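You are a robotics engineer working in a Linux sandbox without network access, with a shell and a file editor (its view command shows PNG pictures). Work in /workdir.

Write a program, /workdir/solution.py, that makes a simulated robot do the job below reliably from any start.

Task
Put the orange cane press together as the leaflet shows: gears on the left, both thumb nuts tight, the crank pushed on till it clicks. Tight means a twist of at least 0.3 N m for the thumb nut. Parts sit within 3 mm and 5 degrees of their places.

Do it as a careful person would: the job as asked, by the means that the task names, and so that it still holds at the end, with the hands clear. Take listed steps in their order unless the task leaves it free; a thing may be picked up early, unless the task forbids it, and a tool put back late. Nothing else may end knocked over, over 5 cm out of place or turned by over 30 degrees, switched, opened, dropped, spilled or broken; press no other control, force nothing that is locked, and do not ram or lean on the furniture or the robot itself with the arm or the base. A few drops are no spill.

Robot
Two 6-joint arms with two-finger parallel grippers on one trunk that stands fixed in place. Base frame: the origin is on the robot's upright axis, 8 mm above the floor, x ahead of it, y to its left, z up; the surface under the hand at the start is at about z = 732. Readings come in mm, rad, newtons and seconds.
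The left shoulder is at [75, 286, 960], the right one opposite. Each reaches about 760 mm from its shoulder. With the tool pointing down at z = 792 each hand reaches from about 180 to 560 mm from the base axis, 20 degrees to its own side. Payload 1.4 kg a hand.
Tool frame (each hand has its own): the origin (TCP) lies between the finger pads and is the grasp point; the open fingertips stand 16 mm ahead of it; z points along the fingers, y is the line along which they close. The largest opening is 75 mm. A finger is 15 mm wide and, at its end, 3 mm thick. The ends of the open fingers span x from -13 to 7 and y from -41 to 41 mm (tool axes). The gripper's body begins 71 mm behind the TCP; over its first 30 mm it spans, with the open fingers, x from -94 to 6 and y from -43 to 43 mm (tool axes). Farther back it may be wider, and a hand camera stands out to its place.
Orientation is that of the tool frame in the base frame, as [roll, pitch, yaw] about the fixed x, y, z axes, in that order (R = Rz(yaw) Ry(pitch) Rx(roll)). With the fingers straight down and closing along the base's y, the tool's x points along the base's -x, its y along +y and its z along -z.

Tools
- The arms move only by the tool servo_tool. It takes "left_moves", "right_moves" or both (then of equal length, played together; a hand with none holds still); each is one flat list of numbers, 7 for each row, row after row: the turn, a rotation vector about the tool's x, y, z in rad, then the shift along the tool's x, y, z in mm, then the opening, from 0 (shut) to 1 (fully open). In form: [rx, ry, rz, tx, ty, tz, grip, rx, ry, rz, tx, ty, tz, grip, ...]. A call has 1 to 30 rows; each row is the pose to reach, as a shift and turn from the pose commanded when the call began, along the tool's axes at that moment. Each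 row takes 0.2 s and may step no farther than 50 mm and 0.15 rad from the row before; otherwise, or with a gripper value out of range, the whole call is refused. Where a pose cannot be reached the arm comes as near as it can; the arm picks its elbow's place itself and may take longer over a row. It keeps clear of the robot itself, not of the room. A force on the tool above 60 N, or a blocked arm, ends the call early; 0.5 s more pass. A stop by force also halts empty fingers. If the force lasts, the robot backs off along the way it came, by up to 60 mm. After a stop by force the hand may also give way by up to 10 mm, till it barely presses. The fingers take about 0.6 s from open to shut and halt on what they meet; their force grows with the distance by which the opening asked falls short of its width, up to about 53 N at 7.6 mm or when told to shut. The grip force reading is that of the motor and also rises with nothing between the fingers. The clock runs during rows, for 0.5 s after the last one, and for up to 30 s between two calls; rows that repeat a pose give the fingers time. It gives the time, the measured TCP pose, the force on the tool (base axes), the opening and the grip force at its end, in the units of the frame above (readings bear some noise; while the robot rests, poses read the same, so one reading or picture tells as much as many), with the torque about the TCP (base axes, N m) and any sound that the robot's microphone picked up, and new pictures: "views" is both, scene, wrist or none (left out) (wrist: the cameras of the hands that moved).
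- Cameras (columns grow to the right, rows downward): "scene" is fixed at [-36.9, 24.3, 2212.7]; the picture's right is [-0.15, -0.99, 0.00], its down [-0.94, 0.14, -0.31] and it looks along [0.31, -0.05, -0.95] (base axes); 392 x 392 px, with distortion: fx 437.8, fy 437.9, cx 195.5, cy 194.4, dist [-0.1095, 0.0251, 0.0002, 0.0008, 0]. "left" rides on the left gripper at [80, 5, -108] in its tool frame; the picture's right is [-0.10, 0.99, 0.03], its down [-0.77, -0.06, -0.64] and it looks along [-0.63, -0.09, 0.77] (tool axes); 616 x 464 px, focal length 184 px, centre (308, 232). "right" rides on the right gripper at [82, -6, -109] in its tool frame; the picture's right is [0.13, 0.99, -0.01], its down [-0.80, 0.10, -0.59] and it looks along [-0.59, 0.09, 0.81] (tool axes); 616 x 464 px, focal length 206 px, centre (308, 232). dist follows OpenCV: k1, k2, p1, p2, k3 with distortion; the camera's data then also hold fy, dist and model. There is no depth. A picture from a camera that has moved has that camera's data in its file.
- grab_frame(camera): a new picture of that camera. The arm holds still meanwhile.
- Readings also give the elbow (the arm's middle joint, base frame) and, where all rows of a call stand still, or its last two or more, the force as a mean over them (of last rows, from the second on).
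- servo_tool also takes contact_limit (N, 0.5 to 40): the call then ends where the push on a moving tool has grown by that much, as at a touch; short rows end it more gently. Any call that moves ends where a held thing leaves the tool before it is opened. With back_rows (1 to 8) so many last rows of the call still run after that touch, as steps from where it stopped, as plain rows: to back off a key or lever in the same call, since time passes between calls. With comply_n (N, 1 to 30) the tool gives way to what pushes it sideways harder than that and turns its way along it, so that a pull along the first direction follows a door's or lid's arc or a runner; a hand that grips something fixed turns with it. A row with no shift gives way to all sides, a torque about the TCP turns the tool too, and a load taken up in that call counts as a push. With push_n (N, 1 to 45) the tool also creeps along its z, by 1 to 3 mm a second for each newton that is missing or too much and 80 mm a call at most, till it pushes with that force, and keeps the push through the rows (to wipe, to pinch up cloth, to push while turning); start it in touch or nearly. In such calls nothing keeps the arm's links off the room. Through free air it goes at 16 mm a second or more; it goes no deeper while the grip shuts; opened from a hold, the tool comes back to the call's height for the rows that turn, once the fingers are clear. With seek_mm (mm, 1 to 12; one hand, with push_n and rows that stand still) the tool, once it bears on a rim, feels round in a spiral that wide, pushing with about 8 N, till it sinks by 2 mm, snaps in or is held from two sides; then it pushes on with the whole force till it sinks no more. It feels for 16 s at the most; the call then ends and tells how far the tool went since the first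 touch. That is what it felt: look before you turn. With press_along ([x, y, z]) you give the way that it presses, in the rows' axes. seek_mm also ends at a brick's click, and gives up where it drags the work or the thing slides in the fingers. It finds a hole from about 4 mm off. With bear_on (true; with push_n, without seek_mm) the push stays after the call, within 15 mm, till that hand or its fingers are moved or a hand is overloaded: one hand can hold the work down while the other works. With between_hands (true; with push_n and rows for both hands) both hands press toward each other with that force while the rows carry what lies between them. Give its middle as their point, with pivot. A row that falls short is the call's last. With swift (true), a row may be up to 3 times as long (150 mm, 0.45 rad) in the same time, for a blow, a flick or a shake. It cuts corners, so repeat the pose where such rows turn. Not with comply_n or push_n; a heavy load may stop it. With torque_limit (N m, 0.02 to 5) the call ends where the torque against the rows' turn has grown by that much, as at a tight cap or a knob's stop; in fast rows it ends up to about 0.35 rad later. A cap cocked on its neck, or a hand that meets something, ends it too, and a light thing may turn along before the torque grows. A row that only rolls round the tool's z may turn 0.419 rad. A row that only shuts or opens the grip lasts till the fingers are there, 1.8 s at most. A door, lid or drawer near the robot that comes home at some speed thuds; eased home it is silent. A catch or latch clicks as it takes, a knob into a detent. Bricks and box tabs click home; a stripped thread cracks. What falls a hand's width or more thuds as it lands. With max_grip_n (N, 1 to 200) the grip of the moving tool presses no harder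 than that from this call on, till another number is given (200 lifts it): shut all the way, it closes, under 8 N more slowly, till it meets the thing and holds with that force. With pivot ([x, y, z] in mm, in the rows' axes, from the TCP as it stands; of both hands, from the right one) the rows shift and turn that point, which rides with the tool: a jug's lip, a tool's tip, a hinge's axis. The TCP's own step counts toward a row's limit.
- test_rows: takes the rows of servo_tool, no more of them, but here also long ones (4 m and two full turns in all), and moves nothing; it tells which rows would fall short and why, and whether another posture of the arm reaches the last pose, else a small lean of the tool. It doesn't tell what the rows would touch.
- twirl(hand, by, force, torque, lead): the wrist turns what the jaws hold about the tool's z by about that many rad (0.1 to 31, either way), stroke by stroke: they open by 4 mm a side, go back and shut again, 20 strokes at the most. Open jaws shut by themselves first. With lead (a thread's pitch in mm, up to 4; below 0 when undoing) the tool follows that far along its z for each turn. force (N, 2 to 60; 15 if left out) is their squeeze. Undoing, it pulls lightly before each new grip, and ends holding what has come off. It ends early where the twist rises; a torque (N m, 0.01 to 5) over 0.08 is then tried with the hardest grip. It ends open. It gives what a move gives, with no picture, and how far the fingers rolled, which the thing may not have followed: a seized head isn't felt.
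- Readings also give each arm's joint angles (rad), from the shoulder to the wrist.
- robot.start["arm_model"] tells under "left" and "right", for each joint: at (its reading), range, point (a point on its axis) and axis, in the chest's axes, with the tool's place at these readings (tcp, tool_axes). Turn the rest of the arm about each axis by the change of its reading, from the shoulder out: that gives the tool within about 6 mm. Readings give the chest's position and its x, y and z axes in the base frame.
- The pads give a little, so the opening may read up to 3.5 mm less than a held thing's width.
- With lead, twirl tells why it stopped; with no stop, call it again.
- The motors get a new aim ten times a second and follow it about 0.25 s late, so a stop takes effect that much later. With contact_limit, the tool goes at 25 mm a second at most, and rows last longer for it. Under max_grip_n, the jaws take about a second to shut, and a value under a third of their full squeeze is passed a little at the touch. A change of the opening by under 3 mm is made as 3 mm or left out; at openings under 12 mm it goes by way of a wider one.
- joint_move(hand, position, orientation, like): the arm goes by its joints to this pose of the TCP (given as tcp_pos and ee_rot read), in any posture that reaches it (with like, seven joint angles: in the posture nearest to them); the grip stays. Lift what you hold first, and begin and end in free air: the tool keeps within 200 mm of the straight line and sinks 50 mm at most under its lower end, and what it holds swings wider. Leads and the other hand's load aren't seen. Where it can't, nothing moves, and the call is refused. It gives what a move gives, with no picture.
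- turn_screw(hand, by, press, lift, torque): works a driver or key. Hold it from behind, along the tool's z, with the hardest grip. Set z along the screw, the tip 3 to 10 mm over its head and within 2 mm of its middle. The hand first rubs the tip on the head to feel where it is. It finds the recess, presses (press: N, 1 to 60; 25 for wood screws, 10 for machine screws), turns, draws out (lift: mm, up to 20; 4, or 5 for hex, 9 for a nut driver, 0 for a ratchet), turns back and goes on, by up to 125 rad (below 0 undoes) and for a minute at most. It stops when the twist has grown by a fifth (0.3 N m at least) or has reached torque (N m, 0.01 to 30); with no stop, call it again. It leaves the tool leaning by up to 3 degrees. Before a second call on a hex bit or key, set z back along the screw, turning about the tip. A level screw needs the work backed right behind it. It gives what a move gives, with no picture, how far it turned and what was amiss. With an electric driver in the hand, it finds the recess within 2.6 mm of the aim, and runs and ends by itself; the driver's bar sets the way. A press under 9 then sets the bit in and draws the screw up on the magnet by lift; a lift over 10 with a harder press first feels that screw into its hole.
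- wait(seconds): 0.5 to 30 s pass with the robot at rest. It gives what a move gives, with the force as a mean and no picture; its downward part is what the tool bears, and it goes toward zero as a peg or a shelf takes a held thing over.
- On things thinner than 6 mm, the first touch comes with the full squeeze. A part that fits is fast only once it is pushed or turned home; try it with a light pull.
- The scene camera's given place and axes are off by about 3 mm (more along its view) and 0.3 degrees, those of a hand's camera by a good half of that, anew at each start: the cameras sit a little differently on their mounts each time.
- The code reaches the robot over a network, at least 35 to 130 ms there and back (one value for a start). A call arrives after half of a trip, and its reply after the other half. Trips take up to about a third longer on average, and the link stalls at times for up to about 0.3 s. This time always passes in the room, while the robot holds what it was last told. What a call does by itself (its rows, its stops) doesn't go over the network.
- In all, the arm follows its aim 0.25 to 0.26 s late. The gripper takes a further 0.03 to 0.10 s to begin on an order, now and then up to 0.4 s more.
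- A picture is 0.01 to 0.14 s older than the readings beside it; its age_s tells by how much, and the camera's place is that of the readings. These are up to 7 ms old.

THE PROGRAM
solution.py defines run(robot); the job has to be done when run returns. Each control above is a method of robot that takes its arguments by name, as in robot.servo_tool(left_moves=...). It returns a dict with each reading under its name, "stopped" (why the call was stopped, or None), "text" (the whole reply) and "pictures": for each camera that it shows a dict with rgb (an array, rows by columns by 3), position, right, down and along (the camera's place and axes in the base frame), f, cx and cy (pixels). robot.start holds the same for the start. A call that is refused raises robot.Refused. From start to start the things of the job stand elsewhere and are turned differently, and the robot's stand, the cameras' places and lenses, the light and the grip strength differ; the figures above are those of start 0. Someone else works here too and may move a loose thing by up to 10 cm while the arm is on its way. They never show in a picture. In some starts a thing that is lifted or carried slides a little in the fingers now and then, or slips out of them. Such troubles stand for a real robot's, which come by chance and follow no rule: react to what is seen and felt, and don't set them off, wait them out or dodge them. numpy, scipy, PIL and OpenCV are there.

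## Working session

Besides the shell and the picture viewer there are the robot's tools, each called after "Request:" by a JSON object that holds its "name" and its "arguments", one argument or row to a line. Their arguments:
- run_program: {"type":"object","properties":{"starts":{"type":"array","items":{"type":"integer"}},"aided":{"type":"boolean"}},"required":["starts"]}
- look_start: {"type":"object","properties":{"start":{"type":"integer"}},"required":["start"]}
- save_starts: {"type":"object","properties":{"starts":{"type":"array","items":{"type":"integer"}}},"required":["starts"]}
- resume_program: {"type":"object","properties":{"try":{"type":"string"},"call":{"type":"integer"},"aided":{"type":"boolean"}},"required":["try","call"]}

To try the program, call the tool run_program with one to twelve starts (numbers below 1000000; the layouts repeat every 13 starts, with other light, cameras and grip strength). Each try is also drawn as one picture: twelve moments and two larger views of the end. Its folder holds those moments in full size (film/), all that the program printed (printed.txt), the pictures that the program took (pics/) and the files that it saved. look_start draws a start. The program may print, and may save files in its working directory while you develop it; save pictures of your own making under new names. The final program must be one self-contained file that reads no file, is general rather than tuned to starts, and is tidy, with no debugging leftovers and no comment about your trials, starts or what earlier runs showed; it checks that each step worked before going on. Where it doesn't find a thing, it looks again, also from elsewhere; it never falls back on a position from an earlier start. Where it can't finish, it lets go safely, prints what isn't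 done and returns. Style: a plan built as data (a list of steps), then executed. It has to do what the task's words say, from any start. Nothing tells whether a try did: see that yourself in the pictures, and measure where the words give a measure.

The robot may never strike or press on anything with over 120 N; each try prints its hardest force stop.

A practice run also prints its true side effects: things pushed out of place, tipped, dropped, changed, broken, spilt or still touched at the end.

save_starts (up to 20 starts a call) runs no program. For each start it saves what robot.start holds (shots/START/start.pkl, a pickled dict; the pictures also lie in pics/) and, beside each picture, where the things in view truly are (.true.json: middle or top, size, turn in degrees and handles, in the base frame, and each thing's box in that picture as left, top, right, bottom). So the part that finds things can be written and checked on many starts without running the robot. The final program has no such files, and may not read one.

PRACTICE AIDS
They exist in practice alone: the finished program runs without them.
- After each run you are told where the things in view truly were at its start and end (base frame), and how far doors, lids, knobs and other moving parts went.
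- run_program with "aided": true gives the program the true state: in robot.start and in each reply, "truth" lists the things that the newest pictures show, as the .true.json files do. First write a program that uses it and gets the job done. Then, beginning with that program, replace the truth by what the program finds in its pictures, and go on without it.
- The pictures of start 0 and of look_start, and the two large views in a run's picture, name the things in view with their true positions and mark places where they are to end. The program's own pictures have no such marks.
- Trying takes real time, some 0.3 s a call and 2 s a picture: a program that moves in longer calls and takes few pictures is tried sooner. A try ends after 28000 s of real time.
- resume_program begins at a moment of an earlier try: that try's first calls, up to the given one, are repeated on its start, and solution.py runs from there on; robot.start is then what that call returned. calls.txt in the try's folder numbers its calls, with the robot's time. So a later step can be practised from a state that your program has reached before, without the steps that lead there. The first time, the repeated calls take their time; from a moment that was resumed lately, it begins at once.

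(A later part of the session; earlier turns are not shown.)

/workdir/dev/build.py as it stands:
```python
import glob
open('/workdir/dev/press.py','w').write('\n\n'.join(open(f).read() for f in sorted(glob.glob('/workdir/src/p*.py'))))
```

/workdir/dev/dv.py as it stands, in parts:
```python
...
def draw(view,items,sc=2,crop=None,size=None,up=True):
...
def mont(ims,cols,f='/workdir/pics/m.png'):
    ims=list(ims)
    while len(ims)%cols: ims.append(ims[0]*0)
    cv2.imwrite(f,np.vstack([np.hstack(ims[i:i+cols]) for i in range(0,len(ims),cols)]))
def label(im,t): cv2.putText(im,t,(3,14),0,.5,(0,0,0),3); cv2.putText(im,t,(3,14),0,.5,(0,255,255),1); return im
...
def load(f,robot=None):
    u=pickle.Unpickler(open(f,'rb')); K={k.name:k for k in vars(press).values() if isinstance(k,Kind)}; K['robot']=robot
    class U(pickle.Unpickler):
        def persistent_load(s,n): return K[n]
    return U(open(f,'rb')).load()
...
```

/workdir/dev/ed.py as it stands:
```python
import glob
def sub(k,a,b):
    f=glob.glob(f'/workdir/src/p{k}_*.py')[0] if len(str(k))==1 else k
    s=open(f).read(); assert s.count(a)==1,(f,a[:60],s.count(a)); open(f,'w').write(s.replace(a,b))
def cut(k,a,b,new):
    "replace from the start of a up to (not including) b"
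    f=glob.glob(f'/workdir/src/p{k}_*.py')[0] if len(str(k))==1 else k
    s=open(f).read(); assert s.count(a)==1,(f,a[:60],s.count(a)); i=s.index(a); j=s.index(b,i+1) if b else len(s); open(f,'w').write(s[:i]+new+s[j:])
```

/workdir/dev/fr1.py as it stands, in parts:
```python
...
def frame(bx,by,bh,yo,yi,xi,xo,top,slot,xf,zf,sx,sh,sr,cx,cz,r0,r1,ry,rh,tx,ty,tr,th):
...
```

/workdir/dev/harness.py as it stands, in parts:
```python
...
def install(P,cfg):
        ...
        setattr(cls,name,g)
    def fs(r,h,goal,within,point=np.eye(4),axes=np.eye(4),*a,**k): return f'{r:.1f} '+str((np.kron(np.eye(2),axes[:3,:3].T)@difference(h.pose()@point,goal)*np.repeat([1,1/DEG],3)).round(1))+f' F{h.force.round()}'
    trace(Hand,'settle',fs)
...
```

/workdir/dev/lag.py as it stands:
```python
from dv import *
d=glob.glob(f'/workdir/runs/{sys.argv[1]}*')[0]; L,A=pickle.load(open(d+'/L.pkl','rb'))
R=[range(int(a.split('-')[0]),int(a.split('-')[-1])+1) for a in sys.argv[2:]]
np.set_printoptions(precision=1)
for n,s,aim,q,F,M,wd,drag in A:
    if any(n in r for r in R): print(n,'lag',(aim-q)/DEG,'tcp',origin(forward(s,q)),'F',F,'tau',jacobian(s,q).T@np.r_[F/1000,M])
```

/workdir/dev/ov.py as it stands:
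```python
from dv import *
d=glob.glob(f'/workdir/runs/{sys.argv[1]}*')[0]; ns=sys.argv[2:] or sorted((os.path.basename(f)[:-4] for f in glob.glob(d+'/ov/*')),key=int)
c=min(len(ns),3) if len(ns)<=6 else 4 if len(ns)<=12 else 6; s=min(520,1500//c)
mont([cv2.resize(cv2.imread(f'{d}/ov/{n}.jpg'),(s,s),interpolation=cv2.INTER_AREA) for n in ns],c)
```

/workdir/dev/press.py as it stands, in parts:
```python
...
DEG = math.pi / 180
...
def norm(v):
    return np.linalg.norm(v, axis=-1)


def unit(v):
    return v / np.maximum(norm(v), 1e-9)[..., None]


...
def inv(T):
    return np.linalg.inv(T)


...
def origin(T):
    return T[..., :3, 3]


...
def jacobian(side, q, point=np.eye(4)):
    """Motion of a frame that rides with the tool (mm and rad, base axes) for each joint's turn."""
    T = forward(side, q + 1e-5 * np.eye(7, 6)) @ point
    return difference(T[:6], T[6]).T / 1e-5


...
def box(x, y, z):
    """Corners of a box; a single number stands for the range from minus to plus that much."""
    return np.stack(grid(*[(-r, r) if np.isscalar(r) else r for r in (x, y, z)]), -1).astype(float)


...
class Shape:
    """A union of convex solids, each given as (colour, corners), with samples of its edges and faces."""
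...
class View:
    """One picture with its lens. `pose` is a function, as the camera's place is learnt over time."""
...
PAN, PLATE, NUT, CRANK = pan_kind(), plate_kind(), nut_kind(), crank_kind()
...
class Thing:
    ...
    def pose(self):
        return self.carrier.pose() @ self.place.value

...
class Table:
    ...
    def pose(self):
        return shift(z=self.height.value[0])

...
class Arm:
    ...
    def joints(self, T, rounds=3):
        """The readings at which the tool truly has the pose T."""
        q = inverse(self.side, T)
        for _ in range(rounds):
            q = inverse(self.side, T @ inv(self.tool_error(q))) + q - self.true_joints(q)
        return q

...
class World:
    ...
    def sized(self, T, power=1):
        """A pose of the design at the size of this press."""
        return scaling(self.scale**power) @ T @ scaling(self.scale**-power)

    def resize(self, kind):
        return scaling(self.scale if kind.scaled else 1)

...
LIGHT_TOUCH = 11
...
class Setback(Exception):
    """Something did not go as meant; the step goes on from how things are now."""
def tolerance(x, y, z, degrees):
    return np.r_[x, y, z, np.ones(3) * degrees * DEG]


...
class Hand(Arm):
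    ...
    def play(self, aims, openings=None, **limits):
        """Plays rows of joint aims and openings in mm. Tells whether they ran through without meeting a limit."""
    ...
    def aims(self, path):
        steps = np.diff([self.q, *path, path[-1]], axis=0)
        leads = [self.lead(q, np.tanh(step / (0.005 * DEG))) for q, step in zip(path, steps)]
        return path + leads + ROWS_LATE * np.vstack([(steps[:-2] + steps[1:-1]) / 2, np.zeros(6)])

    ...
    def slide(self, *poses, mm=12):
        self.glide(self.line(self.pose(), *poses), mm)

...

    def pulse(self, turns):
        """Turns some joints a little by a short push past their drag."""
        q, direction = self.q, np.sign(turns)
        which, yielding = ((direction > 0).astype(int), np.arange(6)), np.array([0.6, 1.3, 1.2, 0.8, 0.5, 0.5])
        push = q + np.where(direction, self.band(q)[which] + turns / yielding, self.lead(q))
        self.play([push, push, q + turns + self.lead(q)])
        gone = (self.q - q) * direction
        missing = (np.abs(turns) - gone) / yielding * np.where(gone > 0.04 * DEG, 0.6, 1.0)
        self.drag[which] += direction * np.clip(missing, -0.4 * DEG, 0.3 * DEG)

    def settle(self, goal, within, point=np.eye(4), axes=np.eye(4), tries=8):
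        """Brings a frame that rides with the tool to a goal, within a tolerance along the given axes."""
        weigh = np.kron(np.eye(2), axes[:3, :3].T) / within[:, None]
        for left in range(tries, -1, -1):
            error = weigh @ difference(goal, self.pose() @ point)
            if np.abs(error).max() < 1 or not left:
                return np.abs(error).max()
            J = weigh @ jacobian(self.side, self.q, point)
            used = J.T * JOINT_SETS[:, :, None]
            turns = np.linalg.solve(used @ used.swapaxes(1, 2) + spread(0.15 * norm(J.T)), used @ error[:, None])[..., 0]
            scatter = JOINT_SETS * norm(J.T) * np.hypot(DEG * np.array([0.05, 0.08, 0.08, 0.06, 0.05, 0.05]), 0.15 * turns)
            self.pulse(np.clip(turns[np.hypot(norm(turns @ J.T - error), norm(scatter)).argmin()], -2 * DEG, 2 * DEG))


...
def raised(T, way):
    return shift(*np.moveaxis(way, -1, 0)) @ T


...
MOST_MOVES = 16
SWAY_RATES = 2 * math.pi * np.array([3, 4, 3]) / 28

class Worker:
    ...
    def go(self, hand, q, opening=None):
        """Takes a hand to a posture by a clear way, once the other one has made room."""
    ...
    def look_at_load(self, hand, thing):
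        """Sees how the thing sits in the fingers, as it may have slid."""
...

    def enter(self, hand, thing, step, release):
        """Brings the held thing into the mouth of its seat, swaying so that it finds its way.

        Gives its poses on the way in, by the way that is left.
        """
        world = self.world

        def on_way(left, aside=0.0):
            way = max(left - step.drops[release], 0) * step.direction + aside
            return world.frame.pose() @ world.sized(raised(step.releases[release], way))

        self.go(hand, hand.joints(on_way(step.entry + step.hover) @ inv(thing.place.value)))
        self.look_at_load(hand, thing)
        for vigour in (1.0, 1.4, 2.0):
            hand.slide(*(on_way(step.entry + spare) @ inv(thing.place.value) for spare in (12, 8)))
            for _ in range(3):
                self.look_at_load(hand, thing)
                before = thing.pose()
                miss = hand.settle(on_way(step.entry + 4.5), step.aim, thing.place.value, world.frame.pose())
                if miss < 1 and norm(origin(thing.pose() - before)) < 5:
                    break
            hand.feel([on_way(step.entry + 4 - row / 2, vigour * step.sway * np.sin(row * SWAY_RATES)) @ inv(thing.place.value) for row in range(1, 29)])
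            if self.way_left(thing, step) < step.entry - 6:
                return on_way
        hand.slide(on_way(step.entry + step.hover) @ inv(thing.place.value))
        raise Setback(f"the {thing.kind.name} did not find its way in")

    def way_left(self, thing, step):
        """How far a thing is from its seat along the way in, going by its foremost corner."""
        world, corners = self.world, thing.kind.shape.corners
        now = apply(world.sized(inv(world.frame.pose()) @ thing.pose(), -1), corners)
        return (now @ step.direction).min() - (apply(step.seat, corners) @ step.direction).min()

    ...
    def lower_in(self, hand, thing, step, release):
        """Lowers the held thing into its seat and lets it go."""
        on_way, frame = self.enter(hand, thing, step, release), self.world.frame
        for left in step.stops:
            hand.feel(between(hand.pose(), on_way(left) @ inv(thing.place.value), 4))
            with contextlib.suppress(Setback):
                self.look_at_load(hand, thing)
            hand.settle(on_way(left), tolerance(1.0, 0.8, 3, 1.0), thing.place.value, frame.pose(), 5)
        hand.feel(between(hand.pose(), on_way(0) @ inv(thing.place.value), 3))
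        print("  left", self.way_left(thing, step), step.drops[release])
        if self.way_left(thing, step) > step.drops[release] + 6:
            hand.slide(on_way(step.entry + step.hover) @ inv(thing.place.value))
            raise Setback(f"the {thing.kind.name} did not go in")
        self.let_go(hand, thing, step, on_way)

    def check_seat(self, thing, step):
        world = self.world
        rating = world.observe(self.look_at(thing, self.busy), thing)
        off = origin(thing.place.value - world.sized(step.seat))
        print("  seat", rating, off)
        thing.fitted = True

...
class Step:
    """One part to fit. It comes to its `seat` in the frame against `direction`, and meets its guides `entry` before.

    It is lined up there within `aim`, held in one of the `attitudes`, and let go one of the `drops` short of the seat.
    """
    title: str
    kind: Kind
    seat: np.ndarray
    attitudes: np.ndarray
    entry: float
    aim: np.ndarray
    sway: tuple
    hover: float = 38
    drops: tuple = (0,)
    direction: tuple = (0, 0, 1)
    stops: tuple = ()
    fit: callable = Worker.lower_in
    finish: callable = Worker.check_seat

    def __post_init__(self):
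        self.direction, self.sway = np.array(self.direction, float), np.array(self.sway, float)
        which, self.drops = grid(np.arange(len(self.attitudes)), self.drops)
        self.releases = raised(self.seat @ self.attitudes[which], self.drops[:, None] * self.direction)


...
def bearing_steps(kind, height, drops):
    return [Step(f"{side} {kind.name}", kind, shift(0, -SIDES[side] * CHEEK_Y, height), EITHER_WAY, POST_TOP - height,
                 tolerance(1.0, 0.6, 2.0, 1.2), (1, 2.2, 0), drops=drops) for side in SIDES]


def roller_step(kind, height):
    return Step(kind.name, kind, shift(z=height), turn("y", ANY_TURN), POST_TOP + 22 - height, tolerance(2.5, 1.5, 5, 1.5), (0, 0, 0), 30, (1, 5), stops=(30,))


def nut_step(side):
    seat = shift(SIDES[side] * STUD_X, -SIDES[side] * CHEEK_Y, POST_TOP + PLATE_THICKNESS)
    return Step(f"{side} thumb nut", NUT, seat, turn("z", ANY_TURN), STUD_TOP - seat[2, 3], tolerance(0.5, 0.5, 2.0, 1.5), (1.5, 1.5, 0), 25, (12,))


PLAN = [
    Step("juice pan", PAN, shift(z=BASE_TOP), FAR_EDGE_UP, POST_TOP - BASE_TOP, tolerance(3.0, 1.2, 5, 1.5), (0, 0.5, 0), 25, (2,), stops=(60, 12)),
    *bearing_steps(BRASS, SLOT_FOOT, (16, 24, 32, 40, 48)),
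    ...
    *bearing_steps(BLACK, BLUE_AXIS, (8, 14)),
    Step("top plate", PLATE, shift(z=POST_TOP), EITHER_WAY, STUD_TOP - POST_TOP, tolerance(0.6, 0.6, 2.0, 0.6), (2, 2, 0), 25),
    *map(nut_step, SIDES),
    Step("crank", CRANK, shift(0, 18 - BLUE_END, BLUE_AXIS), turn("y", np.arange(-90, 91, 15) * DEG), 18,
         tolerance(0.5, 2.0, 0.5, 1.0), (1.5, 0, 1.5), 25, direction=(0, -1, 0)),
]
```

```bash
cd /workdir && dev/lg 020 'grip [0-9]|settle 0|load 0.[5-9]|weigh|  seat' | tail -n +22
```

```text
 [75] check_seat 0.67 frame -1.00 moved [0 0.4 0.1 -0.4 -0.4 -0.2]
 seat 0.6734930319888616 [-0.03 0.35 0.06]
[75] right brass bearing t=172 cpu=26
 [75-75] best_grip right cost 6.2 at [432 288 728] tilt 50
 [77] confirm 0.73 frame -1.00 moved [-0.5 0 0.1 0.1 0 0]
 [78-83] settle 1.2 [0.8 -0.1 1.5 0.3 -0.2 0.1] F[-3 -3 1]
[85] right brass bearing t=192 cpu=28
 [93-94] feel True off [0.5 1.2 5.3 0 -0.8 0.2] F[-8 -2 6]
 [98-99] feel True off [-1.1 0.8 -1.8 0.4 0 -0.1] F[-3 0 0]
 [99-100] feel True off [-1.1 -1.5 -1.5 0 -0.2 -0.3] F[0 0 0]
 left 14.388432925007976 16
[102] right brass bearing t=238 cpu=29
 [104] check_seat 0.61 frame 0.74 moved [0.7 0.1 0.4 0.2 0.5 1.4]
 seat 0.6090107050352515 [0.67 0.08 0.37]
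[104] green gear roller t=242 cpu=30
 [104-104] best_grip right cost 3.0 at [478 -435 761] tilt 30
 [106] confirm 0.58 frame 0.68 moved [-1.1 -0.6 0.2 0.2 0.1 0.4]
[110] green gear roller t=256 cpu=32
 [111] load 0.49 frame 0.48 moved [-0.2 0.4 0.1 0.4 0 0.4]
 [115-116] feel True off [-1.3 -1.1 -2.2 -0.1 0.1 -0.1] F[0 1 -3]
 [116-117] feel True off [-1.4 0.1 -0.9 0 0.2 0.1] F[0 0 -3]
 [118] load 0.48 frame 0.67 moved [0 -0.1 0 -0.1 0 -0.1]
 [119-120] feel True off [-0.5 -1 -0.7 -0.1 0.1 -0.2] F[0 0 -3]
 left -0.06149535320173527 1
[122] green gear roller t=283 cpu=34
 [124] check_seat 0.46 frame 0.74 moved [1.1 0.4 -0.2 -0.3 -0.3 2.1]
 seat 0.4648492840900047 [1.12 0.45 -0.18]
[124] left white bearing t=285 cpu=35
 [124-124] best_grip right cost 2.0 at [358 -48 730] tilt 25
 [126] confirm 0.76 frame 0.67 moved [-0.1 -0.3 0.5 0.1 0.3 0.2]
[133] left white bearing t=302 cpu=37
 [138-144] settle 1.0 [-0.8 -0.6 1.4 0.3 0.2 0.1] F[0 0 -1]
 [144-145] feel True off [-0.6 0.6 -4.8 -0.1 0.3 0.1] F[-3 -2 -1]
 [145-146] feel True off [-1.2 -1.7 -1.3 -0.1 0.3 -0.2] F[0 1 3]
 left 6.508676263523938 8
[148] left white bearing t=336 cpu=39
 [150] check_seat 0.51 frame -1.00 moved [-0.7 -0.1 0.1 -0.2 0.6 -0.5]
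 seat 0.5093436872678673 [-0.67 -0.15 0.12]
[150] right white bearing t=339 cpu=39
 [150-150] best_grip left cost 7.2 at [370 317 730] tilt 15
 [153] confirm 0.73 frame -1.00 moved [0 -2.7 0.2 -0.1 0 0.3]
[159] right white bearing t=361 cpu=41
 [162-163] feel True off [-3.3 3.5 -2.7 0.4 0.5 0.1] F[0 0 1]
 [163-164] feel True off [0.2 -1.8 4.4 -0.1 0 -0.3] F[-3 2 3]
[166] right white bearing t=374 cpu=42
 [166-166] best_grip right cost 1.9 at [328 -46 730] tilt 5
 [169] confirm 0.72 frame 0.57 moved [2.3 -0.2 0.1 0 0 0.7]
[175] right white bearing t=398 cpu=43
 [181-182] feel True off [0 0.9 -1 0.1 0.4 0] F[-3 0 -1]
 [182-183] feel True off [-1.2 -1.4 -4.2 0.1 0.3 -0.2] F[0 0 0]
 left 3.557518880265974 8
[185] right white bearing t=426 cpu=45
 [187] check_seat 0.77 frame 0.71 moved [0 -0.4 0.5 0 0 0.5]
 seat 0.7669805517342554 [-0.02 -0.39 0.54]
[187] blue gear roller t=430 cpu=45
 [187-187] best_grip right cost 1.5 at [551 -443 762] tilt 25
 [189] confirm 0.63 frame 0.63 moved [-1.2 -0.6 -0.5 0.2 -0.1 -0.1]
[194] blue gear roller t=443 cpu=48
 [199-200] feel True off [2 0.4 0 0.2 -0.5 0] F[0 1 -4]
 [200-201] feel True off [-0.3 1.2 0.2 0.2 -0.5 0] F[0 0 -4]
 [202-203] feel True off [0.8 -1.1 1.1 0.1 -0.5 -0.1] F[0 0 -4]
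 left 2.129643524801537 1
[205] blue gear roller t=465 cpu=50
 [207] check_seat 0.58 frame 0.66 moved [0.7 0.3 -0.2 -1 -1.7 -0.1]
 seat 0.5801830760207667 [0.65 0.33 -0.19]
[207] left black bearing t=468 cpu=50
 [207-207] best_grip left cost 5.8 at [476 -27 731] tilt 35
 [210] confirm 0.64 frame 0.61 moved [0 -1 -0.2 0.1 0 -0.2]
 [214-216] settle 1.0 [-0.5 -0.1 1.2 -0.4 -0.7 0.1] F[0 -1 0]
[218] left black bearing t=493 cpu=52
 [221-222] feel True off [-3.5 4.3 -4.3 0.9 0.7 0.4] F[0 -1 1]
 [223-224] feel True off [1.6 -1.9 0.7 -0.4 -0.1 0.3] F[-2 1 1]
[226] left black bearing t=508 cpu=53
 [226-226] best_grip right cost 3.2 at [330 -46 731] tilt 5
 [230] confirm 0.75 frame -1.00 moved [-0.3 1.9 0.1 0 0 0]
[238] left black bearing t=535 cpu=54
 [243-243] settle 1.0 [-1 0.3 -1.5 -0.1 0.6 0.1] F[3 2 0]
 [243-244] feel True off [-0.8 1.3 0.1 -0.1 0.3 0.1] F[-4 -2 -1]
 [244-245] feel True off [-0.5 -1.1 -0.9 0.1 0.2 0] F[2 1 4]
 left 12.993310829152819 14
[247] left black bearing t=558 cpu=56
 [249] check_seat 0.72 frame 0.74 moved [0.2 0.5 0 -0.9 -0.1 0.2]
 seat 0.7196882145423706 [0.2 0.5 -0.04]
[249] right black bearing t=560 cpu=56
 [249-249] best_grip left cost 8.4 at [564 214 731] tilt 10
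 [252] confirm 0.71 frame -1.00 moved [1.7 -0.7 -0.2 0.1 0 0.2]
 [255-260] settle 2.2 [2.7 -0.3 2.9 0 -2.2 0.1] F[-1 0 -1]
[262] right black bearing t=587 cpu=57
 [265-266] feel True off [-2.9 1.4 -4.9 0.6 0.7 0.2] F[0 0 0]
 [266-267] feel True off [0.2 1.8 1.3 0.2 0.2 0] F[0 0 4]
[269] right black bearing t=601 cpu=59
 [269-269] best_grip right cost 2.8 at [320 -38 730] tilt 0
 [274] confirm 0.76 frame 0.61 moved [-1.2 -2.6 0 0 0 -0.6]
[279] right black bearing t=625 cpu=60
 [285-286] feel True off [-0.1 1 1.1 -0.2 0.4 0.1] F[-4 -1 -2]
 [286-287] feel True off [0.2 -1.1 -1.5 -0.1 0.1 -0.1] F[4 1 0]
 left 12.351278264419463 14
[289] right black bearing t=649 cpu=61
 [291] check_seat 0.74 frame 0.78 moved [0.1 0.3 0.3 0.2 -0.4 -0.2]
 seat 0.7394288175875036 [0.11 0.33 0.27]
[291] top plate t=651 cpu=62
 [291-291] best_grip left cost 7.4 at [635 -36 731] tilt 50
 [294] confirm 0.66 frame -1.00 moved [-2.3 -4.3 0.1 -0.2 0.3 -0.1]
 [295-296] settle 1.0 [-0.3 1.9 -1 0.3 0.6 0.2] F[-3 1 0]
[298] top plate t=673 cpu=63
 [303-311] settle 1.6 [0.5 -0.9 2.1 -0.2 -0.1 -0.2] F[-1 1 -1]
 [312-320] settle 2.3 [0.7 -1.4 -1.2 0.5 0 -0.2] F[2 0 -2]
 [325-326] feel True off [3.2 -2.8 11.9 -1.7 -0.8 -0.2] F[2 -2 6]
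 [338-339] feel True off [3.2 -4.8 11.9 -1.3 -1 -0.1] F[-3 2 -1]
 [349-355] settle 1.0 [-0.6 0.2 -1.4 0.4 0.6 -0.3] F[0 -1 -2]
 [355-356] feel True off [4.6 0.1 11.3 -1 -0.9 0.2] F[-5 4 -1]
top plate: the top plate did not find its way in
[357] top plate t=779 cpu=66
 [366-367] feel True off [4.5 -3.1 12 -2 -1 -0.3] F[1 -1 4]
 [372-373] feel True off [3.4 -2.8 11.4 -1.3 -0.9 0.1] F[-3 2 0]
 [375-383] settle 5.9 [2.4 -3.6 11.3 -0.2 0.1 -0.6] F[-3 2 -2]
 [384-392] settle 1.4 [-0.3 0.8 -0.6 0.8 0.8 -0.4] F[1 0 -2]
 [393-394] feel True off [4.4 -0.8 11.4 -1.1 -0.7 0.3] F[-4 3 -2]
top plate: the top plate did not find its way in
[395] top plate t=859 cpu=68
 [401-402] feel True off [2 -3.2 11.6 -1.7 -0.9 -0.1] F[2 -2 4]
 [412-413] feel True off [3.5 -5.3 12.7 -1.8 -1.4 -0.1] F[-3 3 2]
 [415-423] settle 1.6 [0.1 -1 -2.9 0.6 0.7 -0.2] F[-4 2 -3]
 [424-432] settle 2.2 [1.3 -0.2 2.9 -0.4 -0.1 0] F[-2 2 -1]
 [433-441] settle 2.5 [-1.5 0.7 -2.4 -0.5 0 -0.1] F[0 1 -1]
 [441-442] feel True off [2.2 0.9 -7.5 0.8 0.4 0.4] F[-5 3 -2]
 [442-443] feel True off [-0.8 -1.1 2.9 0.1 -0.1 0] F[5 -3 1]
 left 2.712360584845044 0
[445] top plate t=953 cpu=71
 [447] check_seat 0.70 frame 0.54 moved [0.3 -0.1 -0.2 -0.6 -0.6 -0.1]
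 seat 0.7001489148279442 [0.25 -0.09 -0.15]
END 447 955.2 71.358905135
```

```bash
cd /workdir/dev && ./lg 020 | grep -E 'weigh|\[(29[89]|30[0-9]|31[0-9]|32[0-9]|33[0-9])\] load' | cut -c1-70 | tail -22 | paste - - ; python3 ov.py 020 301 312 328 447; python3 lag.py 020 302-320 | cut -c1-90
```

```text
 [38-38] weigh 1.53 +-0.38 F[0 -1 0]	 [62-62] weigh 0.97 +-0.32 F[2 3 -1]
 [87-87] weigh 0.97 +-0.23 F[2 0 0]	 [112-112] weigh 4.50 +-0.44 F[-1 0 -3]
 [135-135] weigh 0.54 +-0.24 F[-1 -2 -2]	 [161-161] weigh 0.51 +-0.24 F[-2 1 -1]
 [177-177] weigh 0.51 +-0.24 F[-3 -1 -1]	 [196-196] weigh 5.14 +-0.93 F[0 0 -4]
 [220-220] weigh 0.41 +-0.19 F[-1 1 -1]	 [240-240] weigh 0.44 +-0.20 F[-3 0 -1]
 [264-264] weigh 0.48 +-0.19 F[2 -2 -1]	 [281-281] weigh 0.41 +-0.19 F[-4 0 -1]
 [299] load 0.54 frame -1.00 moved [-0.7 0.4 0.4 0.3 0.4 0.2]	 [300-300] weigh 1.97 +-0.32 F[-3 2 -2]
 [301] load 0.60 frame 0.55 moved [0 -0.1 0.4 -0.4 0.1 0.1]	 [303] load 0.60 frame 0.60 moved [0 0 0 -0.1 0 0.1]
 [312] load 0.57 frame 0.63 moved [0 0.1 0 0.2 0.1 0]	 [321] load 0.60 frame 0.59 moved [0 -0.2 0.1 -0.4 -0.1 0]
 [328] load 0.63 frame 0.59 moved [0 0.1 0 0.3 0.1 0]	 [337] load 0.59 frame 0.66 moved [0 0 0 0 0.1 -0.1]
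 [359-359] weigh 2.01 +-0.26 F[1 -1 0]	 [397-397] weigh 1.65 +-0.22 F[5 -4 0]
302 lag [ 0.1 -2.1 -0.6 -0.7 -0.2 -0.1] tcp [ 457.9 -149.1  929.7] F [ 4.9 -3.2  0. ] tau 
304 lag [ 0.1 -1.1 -0.2 -1.  -0.7  0. ] tcp [ 459.1 -148.7  929.7] F [ 0.   0.7 -1.5] tau 
305 lag [ 0.1 -1.2  0.1 -1.2 -0.5 -0. ] tcp [ 458.5 -148.9  931.3] F [-2.3  1.8 -1. ] tau 
306 lag [-0.  -1.  -0.2 -1.2 -0.6 -0. ] tcp [ 457.7 -148.6  932.8] F [-3.2  1.3 -2.3] tau 
307 lag [ 0.  -1.  -0.  -1.5 -0.6  0.2] tcp [ 458.  -148.1  933.8] F [ 0.8 -0.6 -0.8] tau 
308 lag [ 0.2 -0.9 -0.  -1.5 -0.4  0.1] tcp [ 458.9 -148.2  934.3] F [-3.2  2.7 -2.1] tau 
309 lag [ 0.1 -1.  -0.  -1.6 -0.6  0.2] tcp [ 457.7 -149.1  932.7] F [-2.2  1.3 -2.8] tau 
310 lag [ 0.1 -0.7 -0.6 -1.2 -0.6  0.2] tcp [ 457.8 -148.9  932.7] F [ 1.6 -0.8 -0.3] tau 
311 lag [ 0.1 -0.7 -0.5 -1.1 -0.5  0.3] tcp [ 457.7 -149.5  932.4] F [-0.7  0.6 -1.1] tau 
313 lag [ 0.1 -0.7 -1.2 -0.9 -0.6  0.1] tcp [ 456.4 -148.2  926.7] F [-0.8 -0.6 -1.7] tau 
314 lag [ 0.1 -0.6 -0.6 -0.9 -0.5  0.2] tcp [ 458.3 -149.7  933.1] F [ 1.6 -2.3 -0.5] tau 
315 lag [ 0.1 -0.7 -1.3 -0.9 -0.4  0.2] tcp [ 456.2 -148.   926.3] F [-1.9  1.7 -2.1] tau 
316 lag [ 0.  -0.7 -1.1 -1.2 -0.6  0.2] tcp [ 456.3 -148.1  928.2] F [-0.7 -0.3 -1.9] tau 
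317 lag [ 0.1 -0.8  0.7 -1.4 -0.5  0.2] tcp [ 460.  -151.4  939. ] F [ 2.2 -1.  -0.3] tau 
318 lag [ 0.1 -0.7  0.3 -1.1 -0.7  0.1] tcp [ 459.9 -150.3  936.6] F [-4.3  2.5 -2.1] tau 
319 lag [ 0.1 -1.9  1.1 -2.  -0.4  0. ] tcp [ 457.1 -149.8  927. ] F [ 0.   0.8 -1.6] tau 
320 lag [ 0.1 -1.4  0.2 -1.3 -0.3  0.1] tcp [ 458.  -150.   929.2] F [ 2.2 -0.5 -1.5] tau 
```

View /workdir/pics/m.png

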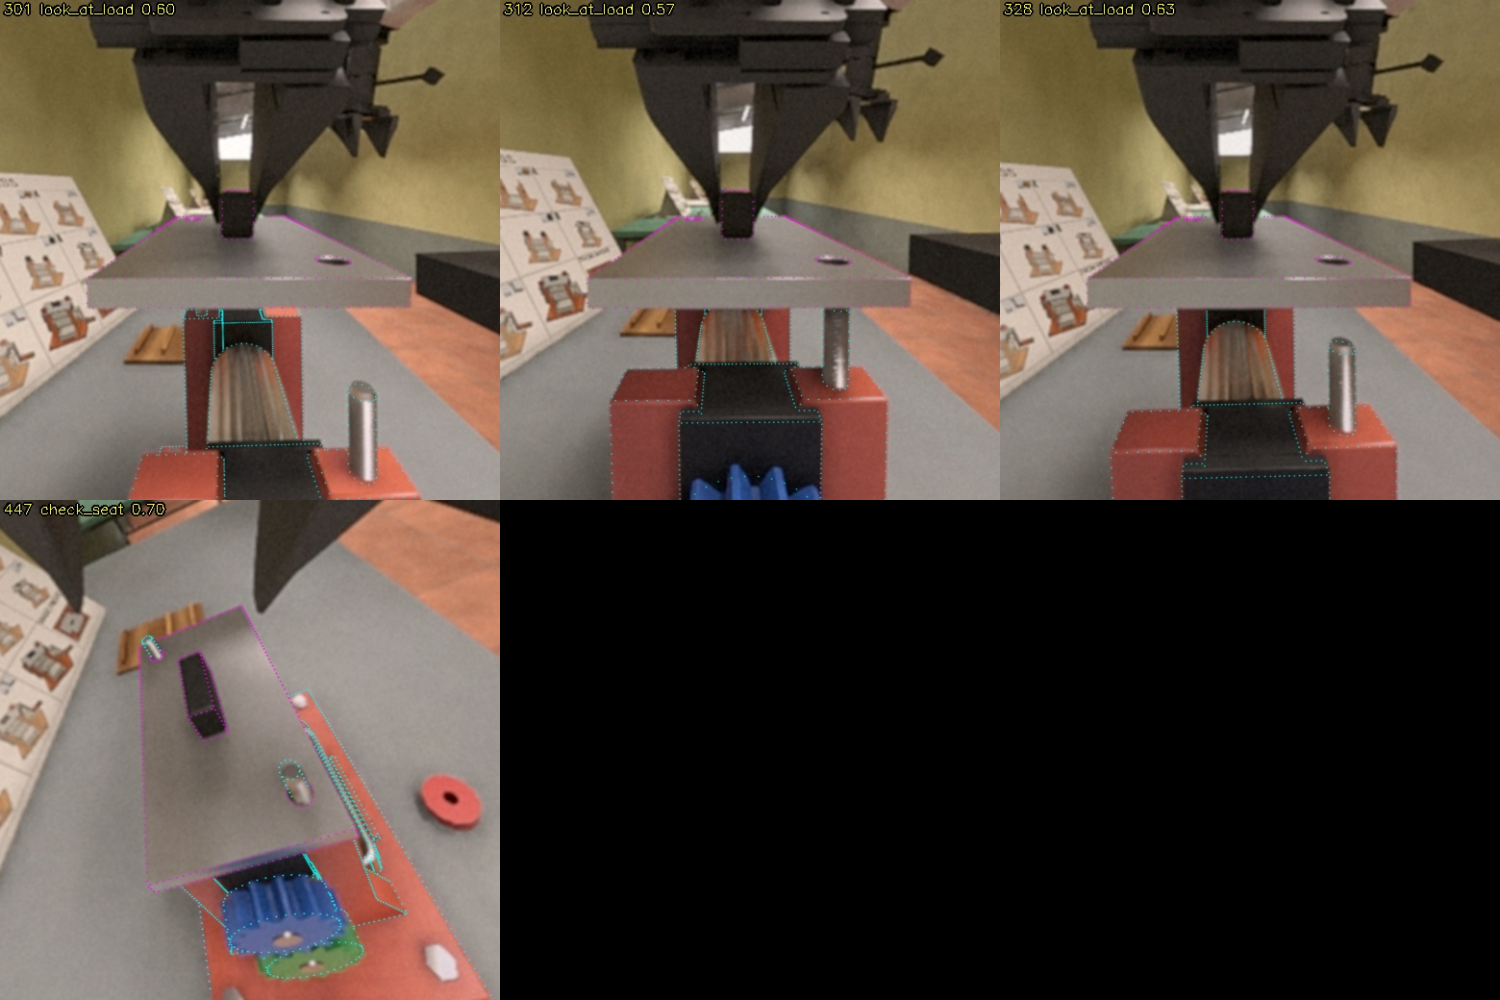

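```bash
cd /workdir/dev && cat > e1.py <<'E'
from ed import *
sub(7,'''    def pulse(self''','''    def arc(self, direction, point):
        """The one of the two shoulder joints that moves a point most nearly this way, as joint turns and way for each mm."""
        motion = jacobian(self.side, self.q, point)[:3, :2].T
        joint = np.abs(unit(motion) @ direction).argmax()
        return np.eye(6)[joint] / (motion[joint] @ direction), motion[joint] / (motion[joint] @ direction)

    def swing(self, turns):
        """Turns joints slowly while the others stick, which is the truest move the arm can make."""
        return self.play(self.aims(np.linspace(self.q, self.q + turns, 9)[1:]), contact_limit=LIGHT_TOUCH)

    def pulse(self''')
sub(7,'weigh = np.kron(np.eye(2), axes[:3, :3].T)','weigh = np.kron(np.eye(2), inv(axes[:3, :3]))')
cut(9,'    def enter(','    def way_left','''    def enter(self, hand, thing, step, release):
        """Brings the held thing into the mouth of its seat; if it meets the rim, tries a little aside.

        Gives its poses on the way in, by the way that is left.
        """
        world = self.world

        def on_way(left, aside=0.0):
            way = max(left - step.drops[release], 0) * step.direction + aside
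            return world.frame.pose() @ world.sized(raised(step.releases[release], way))

        self.go(hand, hand.joints(on_way(step.entry + step.hover) @ inv(thing.place.value)))
        self.look_at_load(hand, thing)
        for aside in step.play * GROPING:
            hand.slide(*(on_way(step.entry + spare, aside) @ inv(thing.place.value) for spare in (12, 9)))
            axes = world.frame.pose()[:3, :3]
            turns, tangent = hand.arc(axes @ step.direction, thing.place.value)
            axes += np.outer(tangent - axes @ step.direction, step.direction)
            for _ in range(3):
                self.look_at_load(hand, thing)
                before = thing.pose()
                miss = hand.settle(raised(on_way(step.entry, aside), 7 * tangent), step.aim, thing.place.value, axes)
                if miss < 1 and norm(origin(thing.pose() - before)) < 6:
                    break
            hand.swing(turns * (step.entry - 8 - self.way_left(thing, step)))
            print("  depth", step.entry - self.way_left(thing, step), hand.force)
            if self.way_left(thing, step) < step.entry - 4:
                return on_way
        hand.slide(on_way(step.entry + step.hover) @ inv(thing.place.value))
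        raise Setback(f"the {thing.kind.name} did not find its way in")

''')
cut(9,'SWAY_RATES =','\n','GROPING = np.array([(0, 0, 0), (0, 0, 0), (0, 1, 1), (0, -1, -1), (1, 0, 0), (-1, 0, 0)])')
sub(9,'    sway: tuple','    play: float')
sub(9,'self.direction, self.sway = np.array(self.direction, float), np.array(self.sway, float)','self.direction = np.array(self.direction, float)')
sub(9,'tolerance(1.0, 0.6, 2.0, 1.2), (1, 2.2, 0)','tolerance(0.9, 0.45, 3.5, (1.8, 1.8, 1.0)), 1.0')
sub(9,'tolerance(2.5, 1.5, 5, 1.5), (0, 0, 0)','tolerance(2.5, 1.5, 5, 1.5), 2.0')
sub(9,'tolerance(0.5, 0.5, 2.0, 1.5), (1.5, 1.5, 0)','tolerance(0.4, 0.4, 3.5, (1.5, 1.5, 8)), 0.8')
sub(9,'tolerance(3.0, 1.2, 5, 1.5), (0, 0.5, 0)','tolerance(3.0, 1.2, 5, 1.5), 2.0')
sub(9,'tolerance(0.6, 0.6, 2.0, 0.6), (2, 2, 0)','tolerance(0.55, 0.55, 3, (1.3, 1.3, 0.4)), 1.2')
sub(9,'tolerance(0.5, 2.0, 0.5, 1.0), (1.5, 0, 1.5)','tolerance(0.4, 3.5, 0.4, (1.2, 5, 1.2)), 0.8')
sub(9,'''        print("  left", self.way_left(thing, step), step.drops[release])
''','''        print("  left %.1f" % (self.way_left(thing, step) - step.drops[release]))
''')
sub(9,'''        print("  seat", rating, off)
''','')
sub(9,'"  depth", step.entry - self.way_left(thing, step),','"  depth %.1f" % (step.entry - self.way_left(thing, step)),')
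sub('harness.py','axes[:3,:3].T)@diff','inv(axes[:3,:3]))@diff')
E
python3 e1.py && python3 build.py && cat > cfg.py <<'E'
RESUME='020_start130/s298.pkl'
STEPS=range(11)
E
```

```text
(no output)
```

Request:
{"name": "resume_program", "arguments": {
  "try": "020_start130",
  "call": 298,
  "aided": true
}}

```text
start 130: the program ran to its end; ended at 753 s after 48 calls; force stops 0; side effects: none; picture: runs/021_start130/film.png
truly, at the start (base frame, mm): juice pan middle [321.0, -429.0, 743.0], turned 139.0 degrees; brass bearing middle [380.0, 180.0, 742.0], turned 132.0 degrees; brass bearing middle [427.0, 296.0, 742.0], turned -20.0 degrees; white bearing middle [366.0, 324.0, 754.0], turned -145.0 degrees; white bearing middle [362.0, -39.0, 754.0], turned 85.0 degrees; black bearing middle [561.0, 227.0, 748.0], turned 172.0 degrees; black bearing middle [480.0, -15.0, 748.0], turned 160.0 degrees; green gear roller middle [488.0, -415.0, 764.0], turned -178.0 degrees; blue gear roller middle [561.0, -434.0, 764.0], turned 180.0 degrees; top plate middle [637.0, -23.0, 746.0], turned 148.0 degrees; thumb nut middle [347.0, -131.0, 740.0], turned -89.0 degrees; thumb nut middle [291.0, -102.0, 740.0], turned 36.0 degrees; press crank middle [333.0, 48.0, 743.0], turned 126.0 degrees
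truly, at the end (base frame, mm): juice pan middle [457.0, -154.0, 755.0], turned -92.0 degrees; brass bearing middle [459.0, -98.0, 787.0], turned 88.0 degrees; brass bearing middle [455.0, -209.0, 787.0], turned -92.0 degrees; white bearing middle [454.0, -210.0, 819.0], turned -92.0 degrees; white bearing middle [458.0, -98.0, 819.0], turned 88.0 degrees; green gear roller middle [457.0, -145.0, 797.0], turned -2.0 degrees; blue gear roller middle [457.0, -158.0, 841.0], turned 178.0 degrees; top plate middle [457.0, -155.0, 890.0], turned 88.0 degrees; thumb nut middle [468.0, -115.0, 891.0], turned 94.0 degrees; thumb nut middle [291.0, -102.0, 740.0], turned 36.0 degrees; press crank middle [333.0, 48.0, 743.0], turned 126.0 degrees; roller rest middle [523.0, -424.0, 741.0], turned -95.0 degrees
```

```bash
cd /workdir; dev/lg 021 'weigh'
```

```text
[298] top plate t=0 cpu=0
 [299] load 0.54 frame -1.00 moved [-0.7 0.4 0.4 0.3 0.4 0.3] true [453 -150.1 730]
 [301] load 0.60 frame 0.51 moved [0 -0.2 0.4 -0.4 0.1 0] true [455.9 -154.2 729.2]
 [303] load 0.60 frame 0.63 moved [0 0.2 0 0 0.2 0] true [455 -154.8 728.7]
 [303-306] settle 0.7 [-0.3 0.4 0.1 -0.3 0.7 -0.2] F[1 -2 0]
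 [307] load 0.65 frame 0.64 moved [0.1 -0.2 0 -0.2 -0.2 0] true [455.5 -155.1 730.3]
 [307-309] settle 0.8 [-0.4 -0.1 0 -0.5 0.5 -0.1] F[0 0 -1]
 depth 11.5 [-1.6 1.7 -1.5]
 [310-311] feel True off [-0.3 -0.7 3.1 -0.3 -0.1 -0.3] F[3 -3 0]
 left 2.8
[313] top plate t=696 cpu=3
 [315] check_seat 0.57 frame 0.70 moved [0.8 0.7 0.5 -0.9 -0.6 -0.8] true [455.7 -154.7 731]
[315] left thumb nut t=699 cpu=3
 [315-315] best_grip right cost 1.7 at [341 -140 730] tilt 0
 [320] confirm 0.68 frame 0.52 moved [-0.5 0.1 -0.3 0.2 0.1 0.2] true [456.4 -156.5 731.3]
 [321-322] settle 0.4 [0.1 -0.6 0.2 0 -0.2 0.2] F[0 0 0]
 [322-327] settle 0.9 [1.3 -0.2 1.2 0.1 -0.2 -0.1] F[-1 0 2]
 [327-328] grip 0 -> 26.9
[329] left thumb nut t=730 cpu=6
 [330] load 0.72 frame 0.61 moved [-1.6 3.2 -4.4 4.3 1.6 0] true [457.5 -159.9 734.9]
 [332] load 0.74 frame 0.62 moved [-0.9 0.6 -1.6 0.4 0.5 0] true [458.3 -157.4 738.4]
 [334] load 0.72 frame 0.61 moved [-0.2 0.1 -0.7 -0.3 -0.2 0] true [459.1 -158.4 739.1]
 [334-340] settle 0.5 [0.1 -0.1 -1.2 -0.4 -0.7 -0.1] F[-1 -1 0]
 depth 8.1 [-1.2 -0.6 0.5]
 [341-342] feel True off [-1.2 -0.4 -0.5 -0.2 0.4 -0.4] F[2 2 0]
 left -0.6
[344] left thumb nut t=750 cpu=8
 [346] check_seat -0.10 frame -1.00 moved [0 0 0 0 0 0] true [492.2 -172 730.9]
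END 346 753.1 8.719794321
```

```bash
cd /workdir/dev && python3 ov.py 021 320 330 334
```

```text
(no output)
```

View /workdir/pics/m.png

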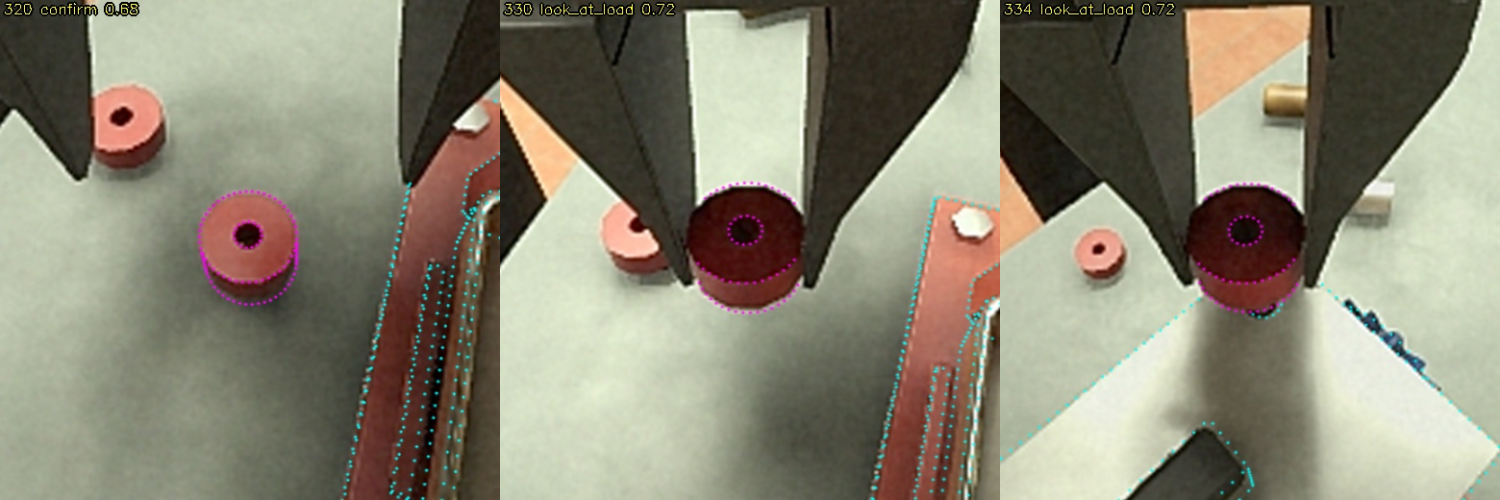

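```bash
cd /workdir/dev && python3 - <<'E'
from dv import *
for f in sorted(glob.glob('../runs/014_*/S.pkl')):
    D=pickle.load(open(f,'rb')); T=list(D['start']['truth'])+[t for l in D['L'] for t in l['truth'] or []]
    print(f[-9:-6],round(max(max(t['size']) for t in T if 'blue' in t['name'])/186,3),{(tuple(t['size']),tuple(t['foot_top_z'])) for t in T if 'nut' in t['name']},{tuple(t['foot_top_z']) for t in T if 'brass' in t['name']},{tuple(t['size']) for t in T if 'crank' in t['name']})
ims=[]
for f in ('obs019.pkl','obs014.pkl'):
  for n,pic,tm,items in load(f):
    for k,C,B in items:
        if k is NUT and norm(origin(C))<330:
            v=View(pic,lambda:np.eye(4),None,None); e=origin(inv(C)); ims.append((e[2]/norm(e),label(draw(v,[(Shape([('dark',box(1,1,(7,9)))],30),C)],8,crop=10,size=(300,300)),f'{n} {norm(e):.0f} {math.asin(e[2]/norm(e))/DEG:.0f}')))
ims.sort(key=lambda x:x[0]); mont([i for _,i in ims[:10]],5)
E
```

```text
130 0.962 {((29.0, 29.0, 16.0), (732.0, 748.0))} {(732.0, 753.0)} {(96.0, 23.0, 88.0)}
131 0.957 {((29.0, 29.0, 16.0), (749.0, 766.0))} {(749.0, 770.0)} {(96.0, 23.0, 88.0)}
132 1.032 {((31.0, 31.0, 18.0), (732.0, 749.0))} {(732.0, 754.0)} {(103.0, 25.0, 95.0)}
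133 0.984 {((29.0, 29.0, 17.0), (737.0, 754.0))} {(737.0, 758.0)} {(98.0, 24.0, 90.0)}
134 0.941 {((28.0, 28.0, 16.0), (740.0, 756.0))} {(740.0, 760.0)} {(94.0, 23.0, 87.0)}
135 1.043 {((31.0, 31.0, 18.0), (744.0, 761.0))} {(744.0, 767.0)} {(104.0, 25.0, 96.0)}
136 1.027 {((31.0, 31.0, 17.0), (749.0, 766.0))} {(749.0, 771.0)} {(103.0, 25.0, 95.0)}
137 0.935 {((28.0, 28.0, 16.0), (734.0, 750.0))} {(734.0, 755.0)} {(93.0, 22.0, 86.0)}
138 0.978 {((29.0, 29.0, 17.0), (733.0, 750.0))} {(733.0, 755.0)} {(98.0, 23.0, 90.0)}
139 0.984 {((29.0, 29.0, 17.0), (730.0, 747.0))} {(730.0, 752.0)} {(98.0, 24.0, 90.0)}
140 0.952 {((28.0, 28.0, 16.0), (749.0, 765.0))} {(749.0, 770.0)} {(95.0, 23.0, 87.0)}
142 1.027 {((31.0, 31.0, 17.0), (730.0, 748.0))} {(730.0, 753.0)} {(103.0, 25.0, 94.0)}
```

View /workdir/pics/m.png

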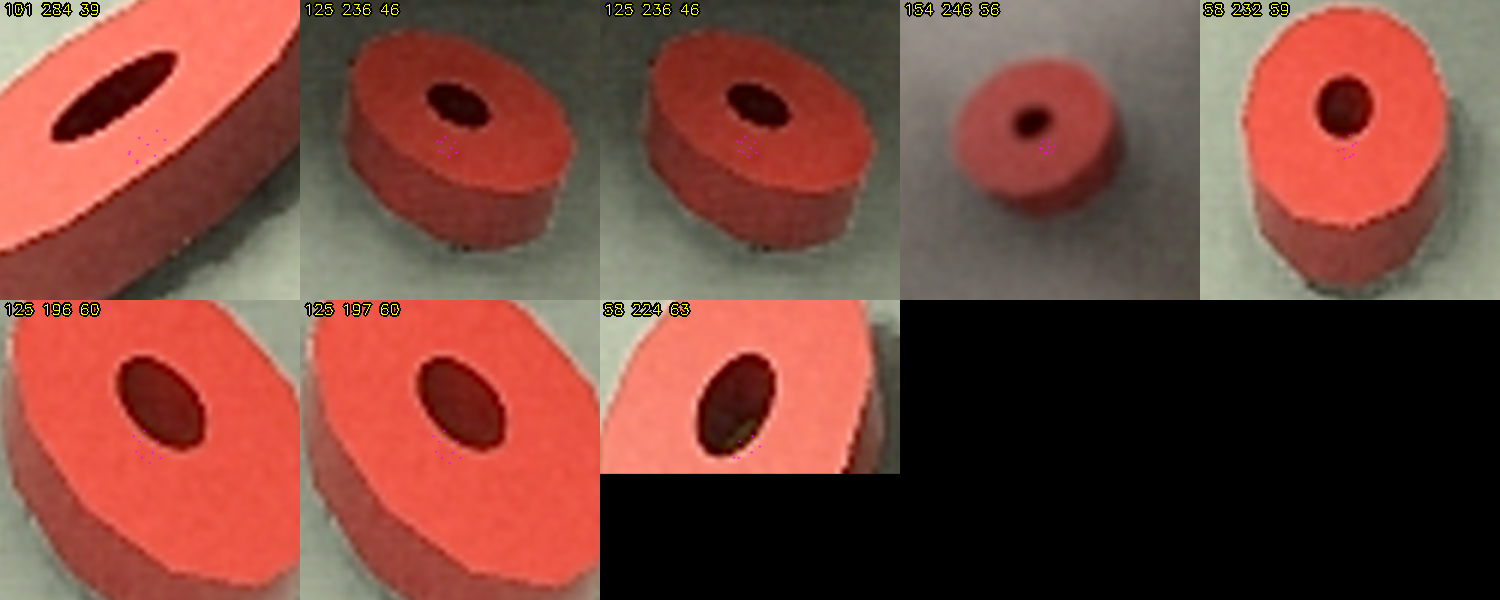

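```bash
cd /workdir/dev && python3 - <<'E'
from dv import *
a=cv2.imread('../runs/015_start130/pics/208_right.png')[::-1,::-1][225:260,180:245]
b=cv2.imread('../runs/015_start130/pics/201_right.png')[::-1,::-1][250:320,115:200]
c=cv2.imread('../runs/021_start130/raw/346.png')[::-1,::-1]
f=lambda i:cv2.resize((255*(i/255.)**.7).astype(np.uint8),None,fx=400/len(i),fy=400/len(i),interpolation=cv2.INTER_CUBIC)
cv2.imwrite('../pics/m.png',np.hstack([f(a),f(b),f(c)]))
E
```

```text
(no output)
```

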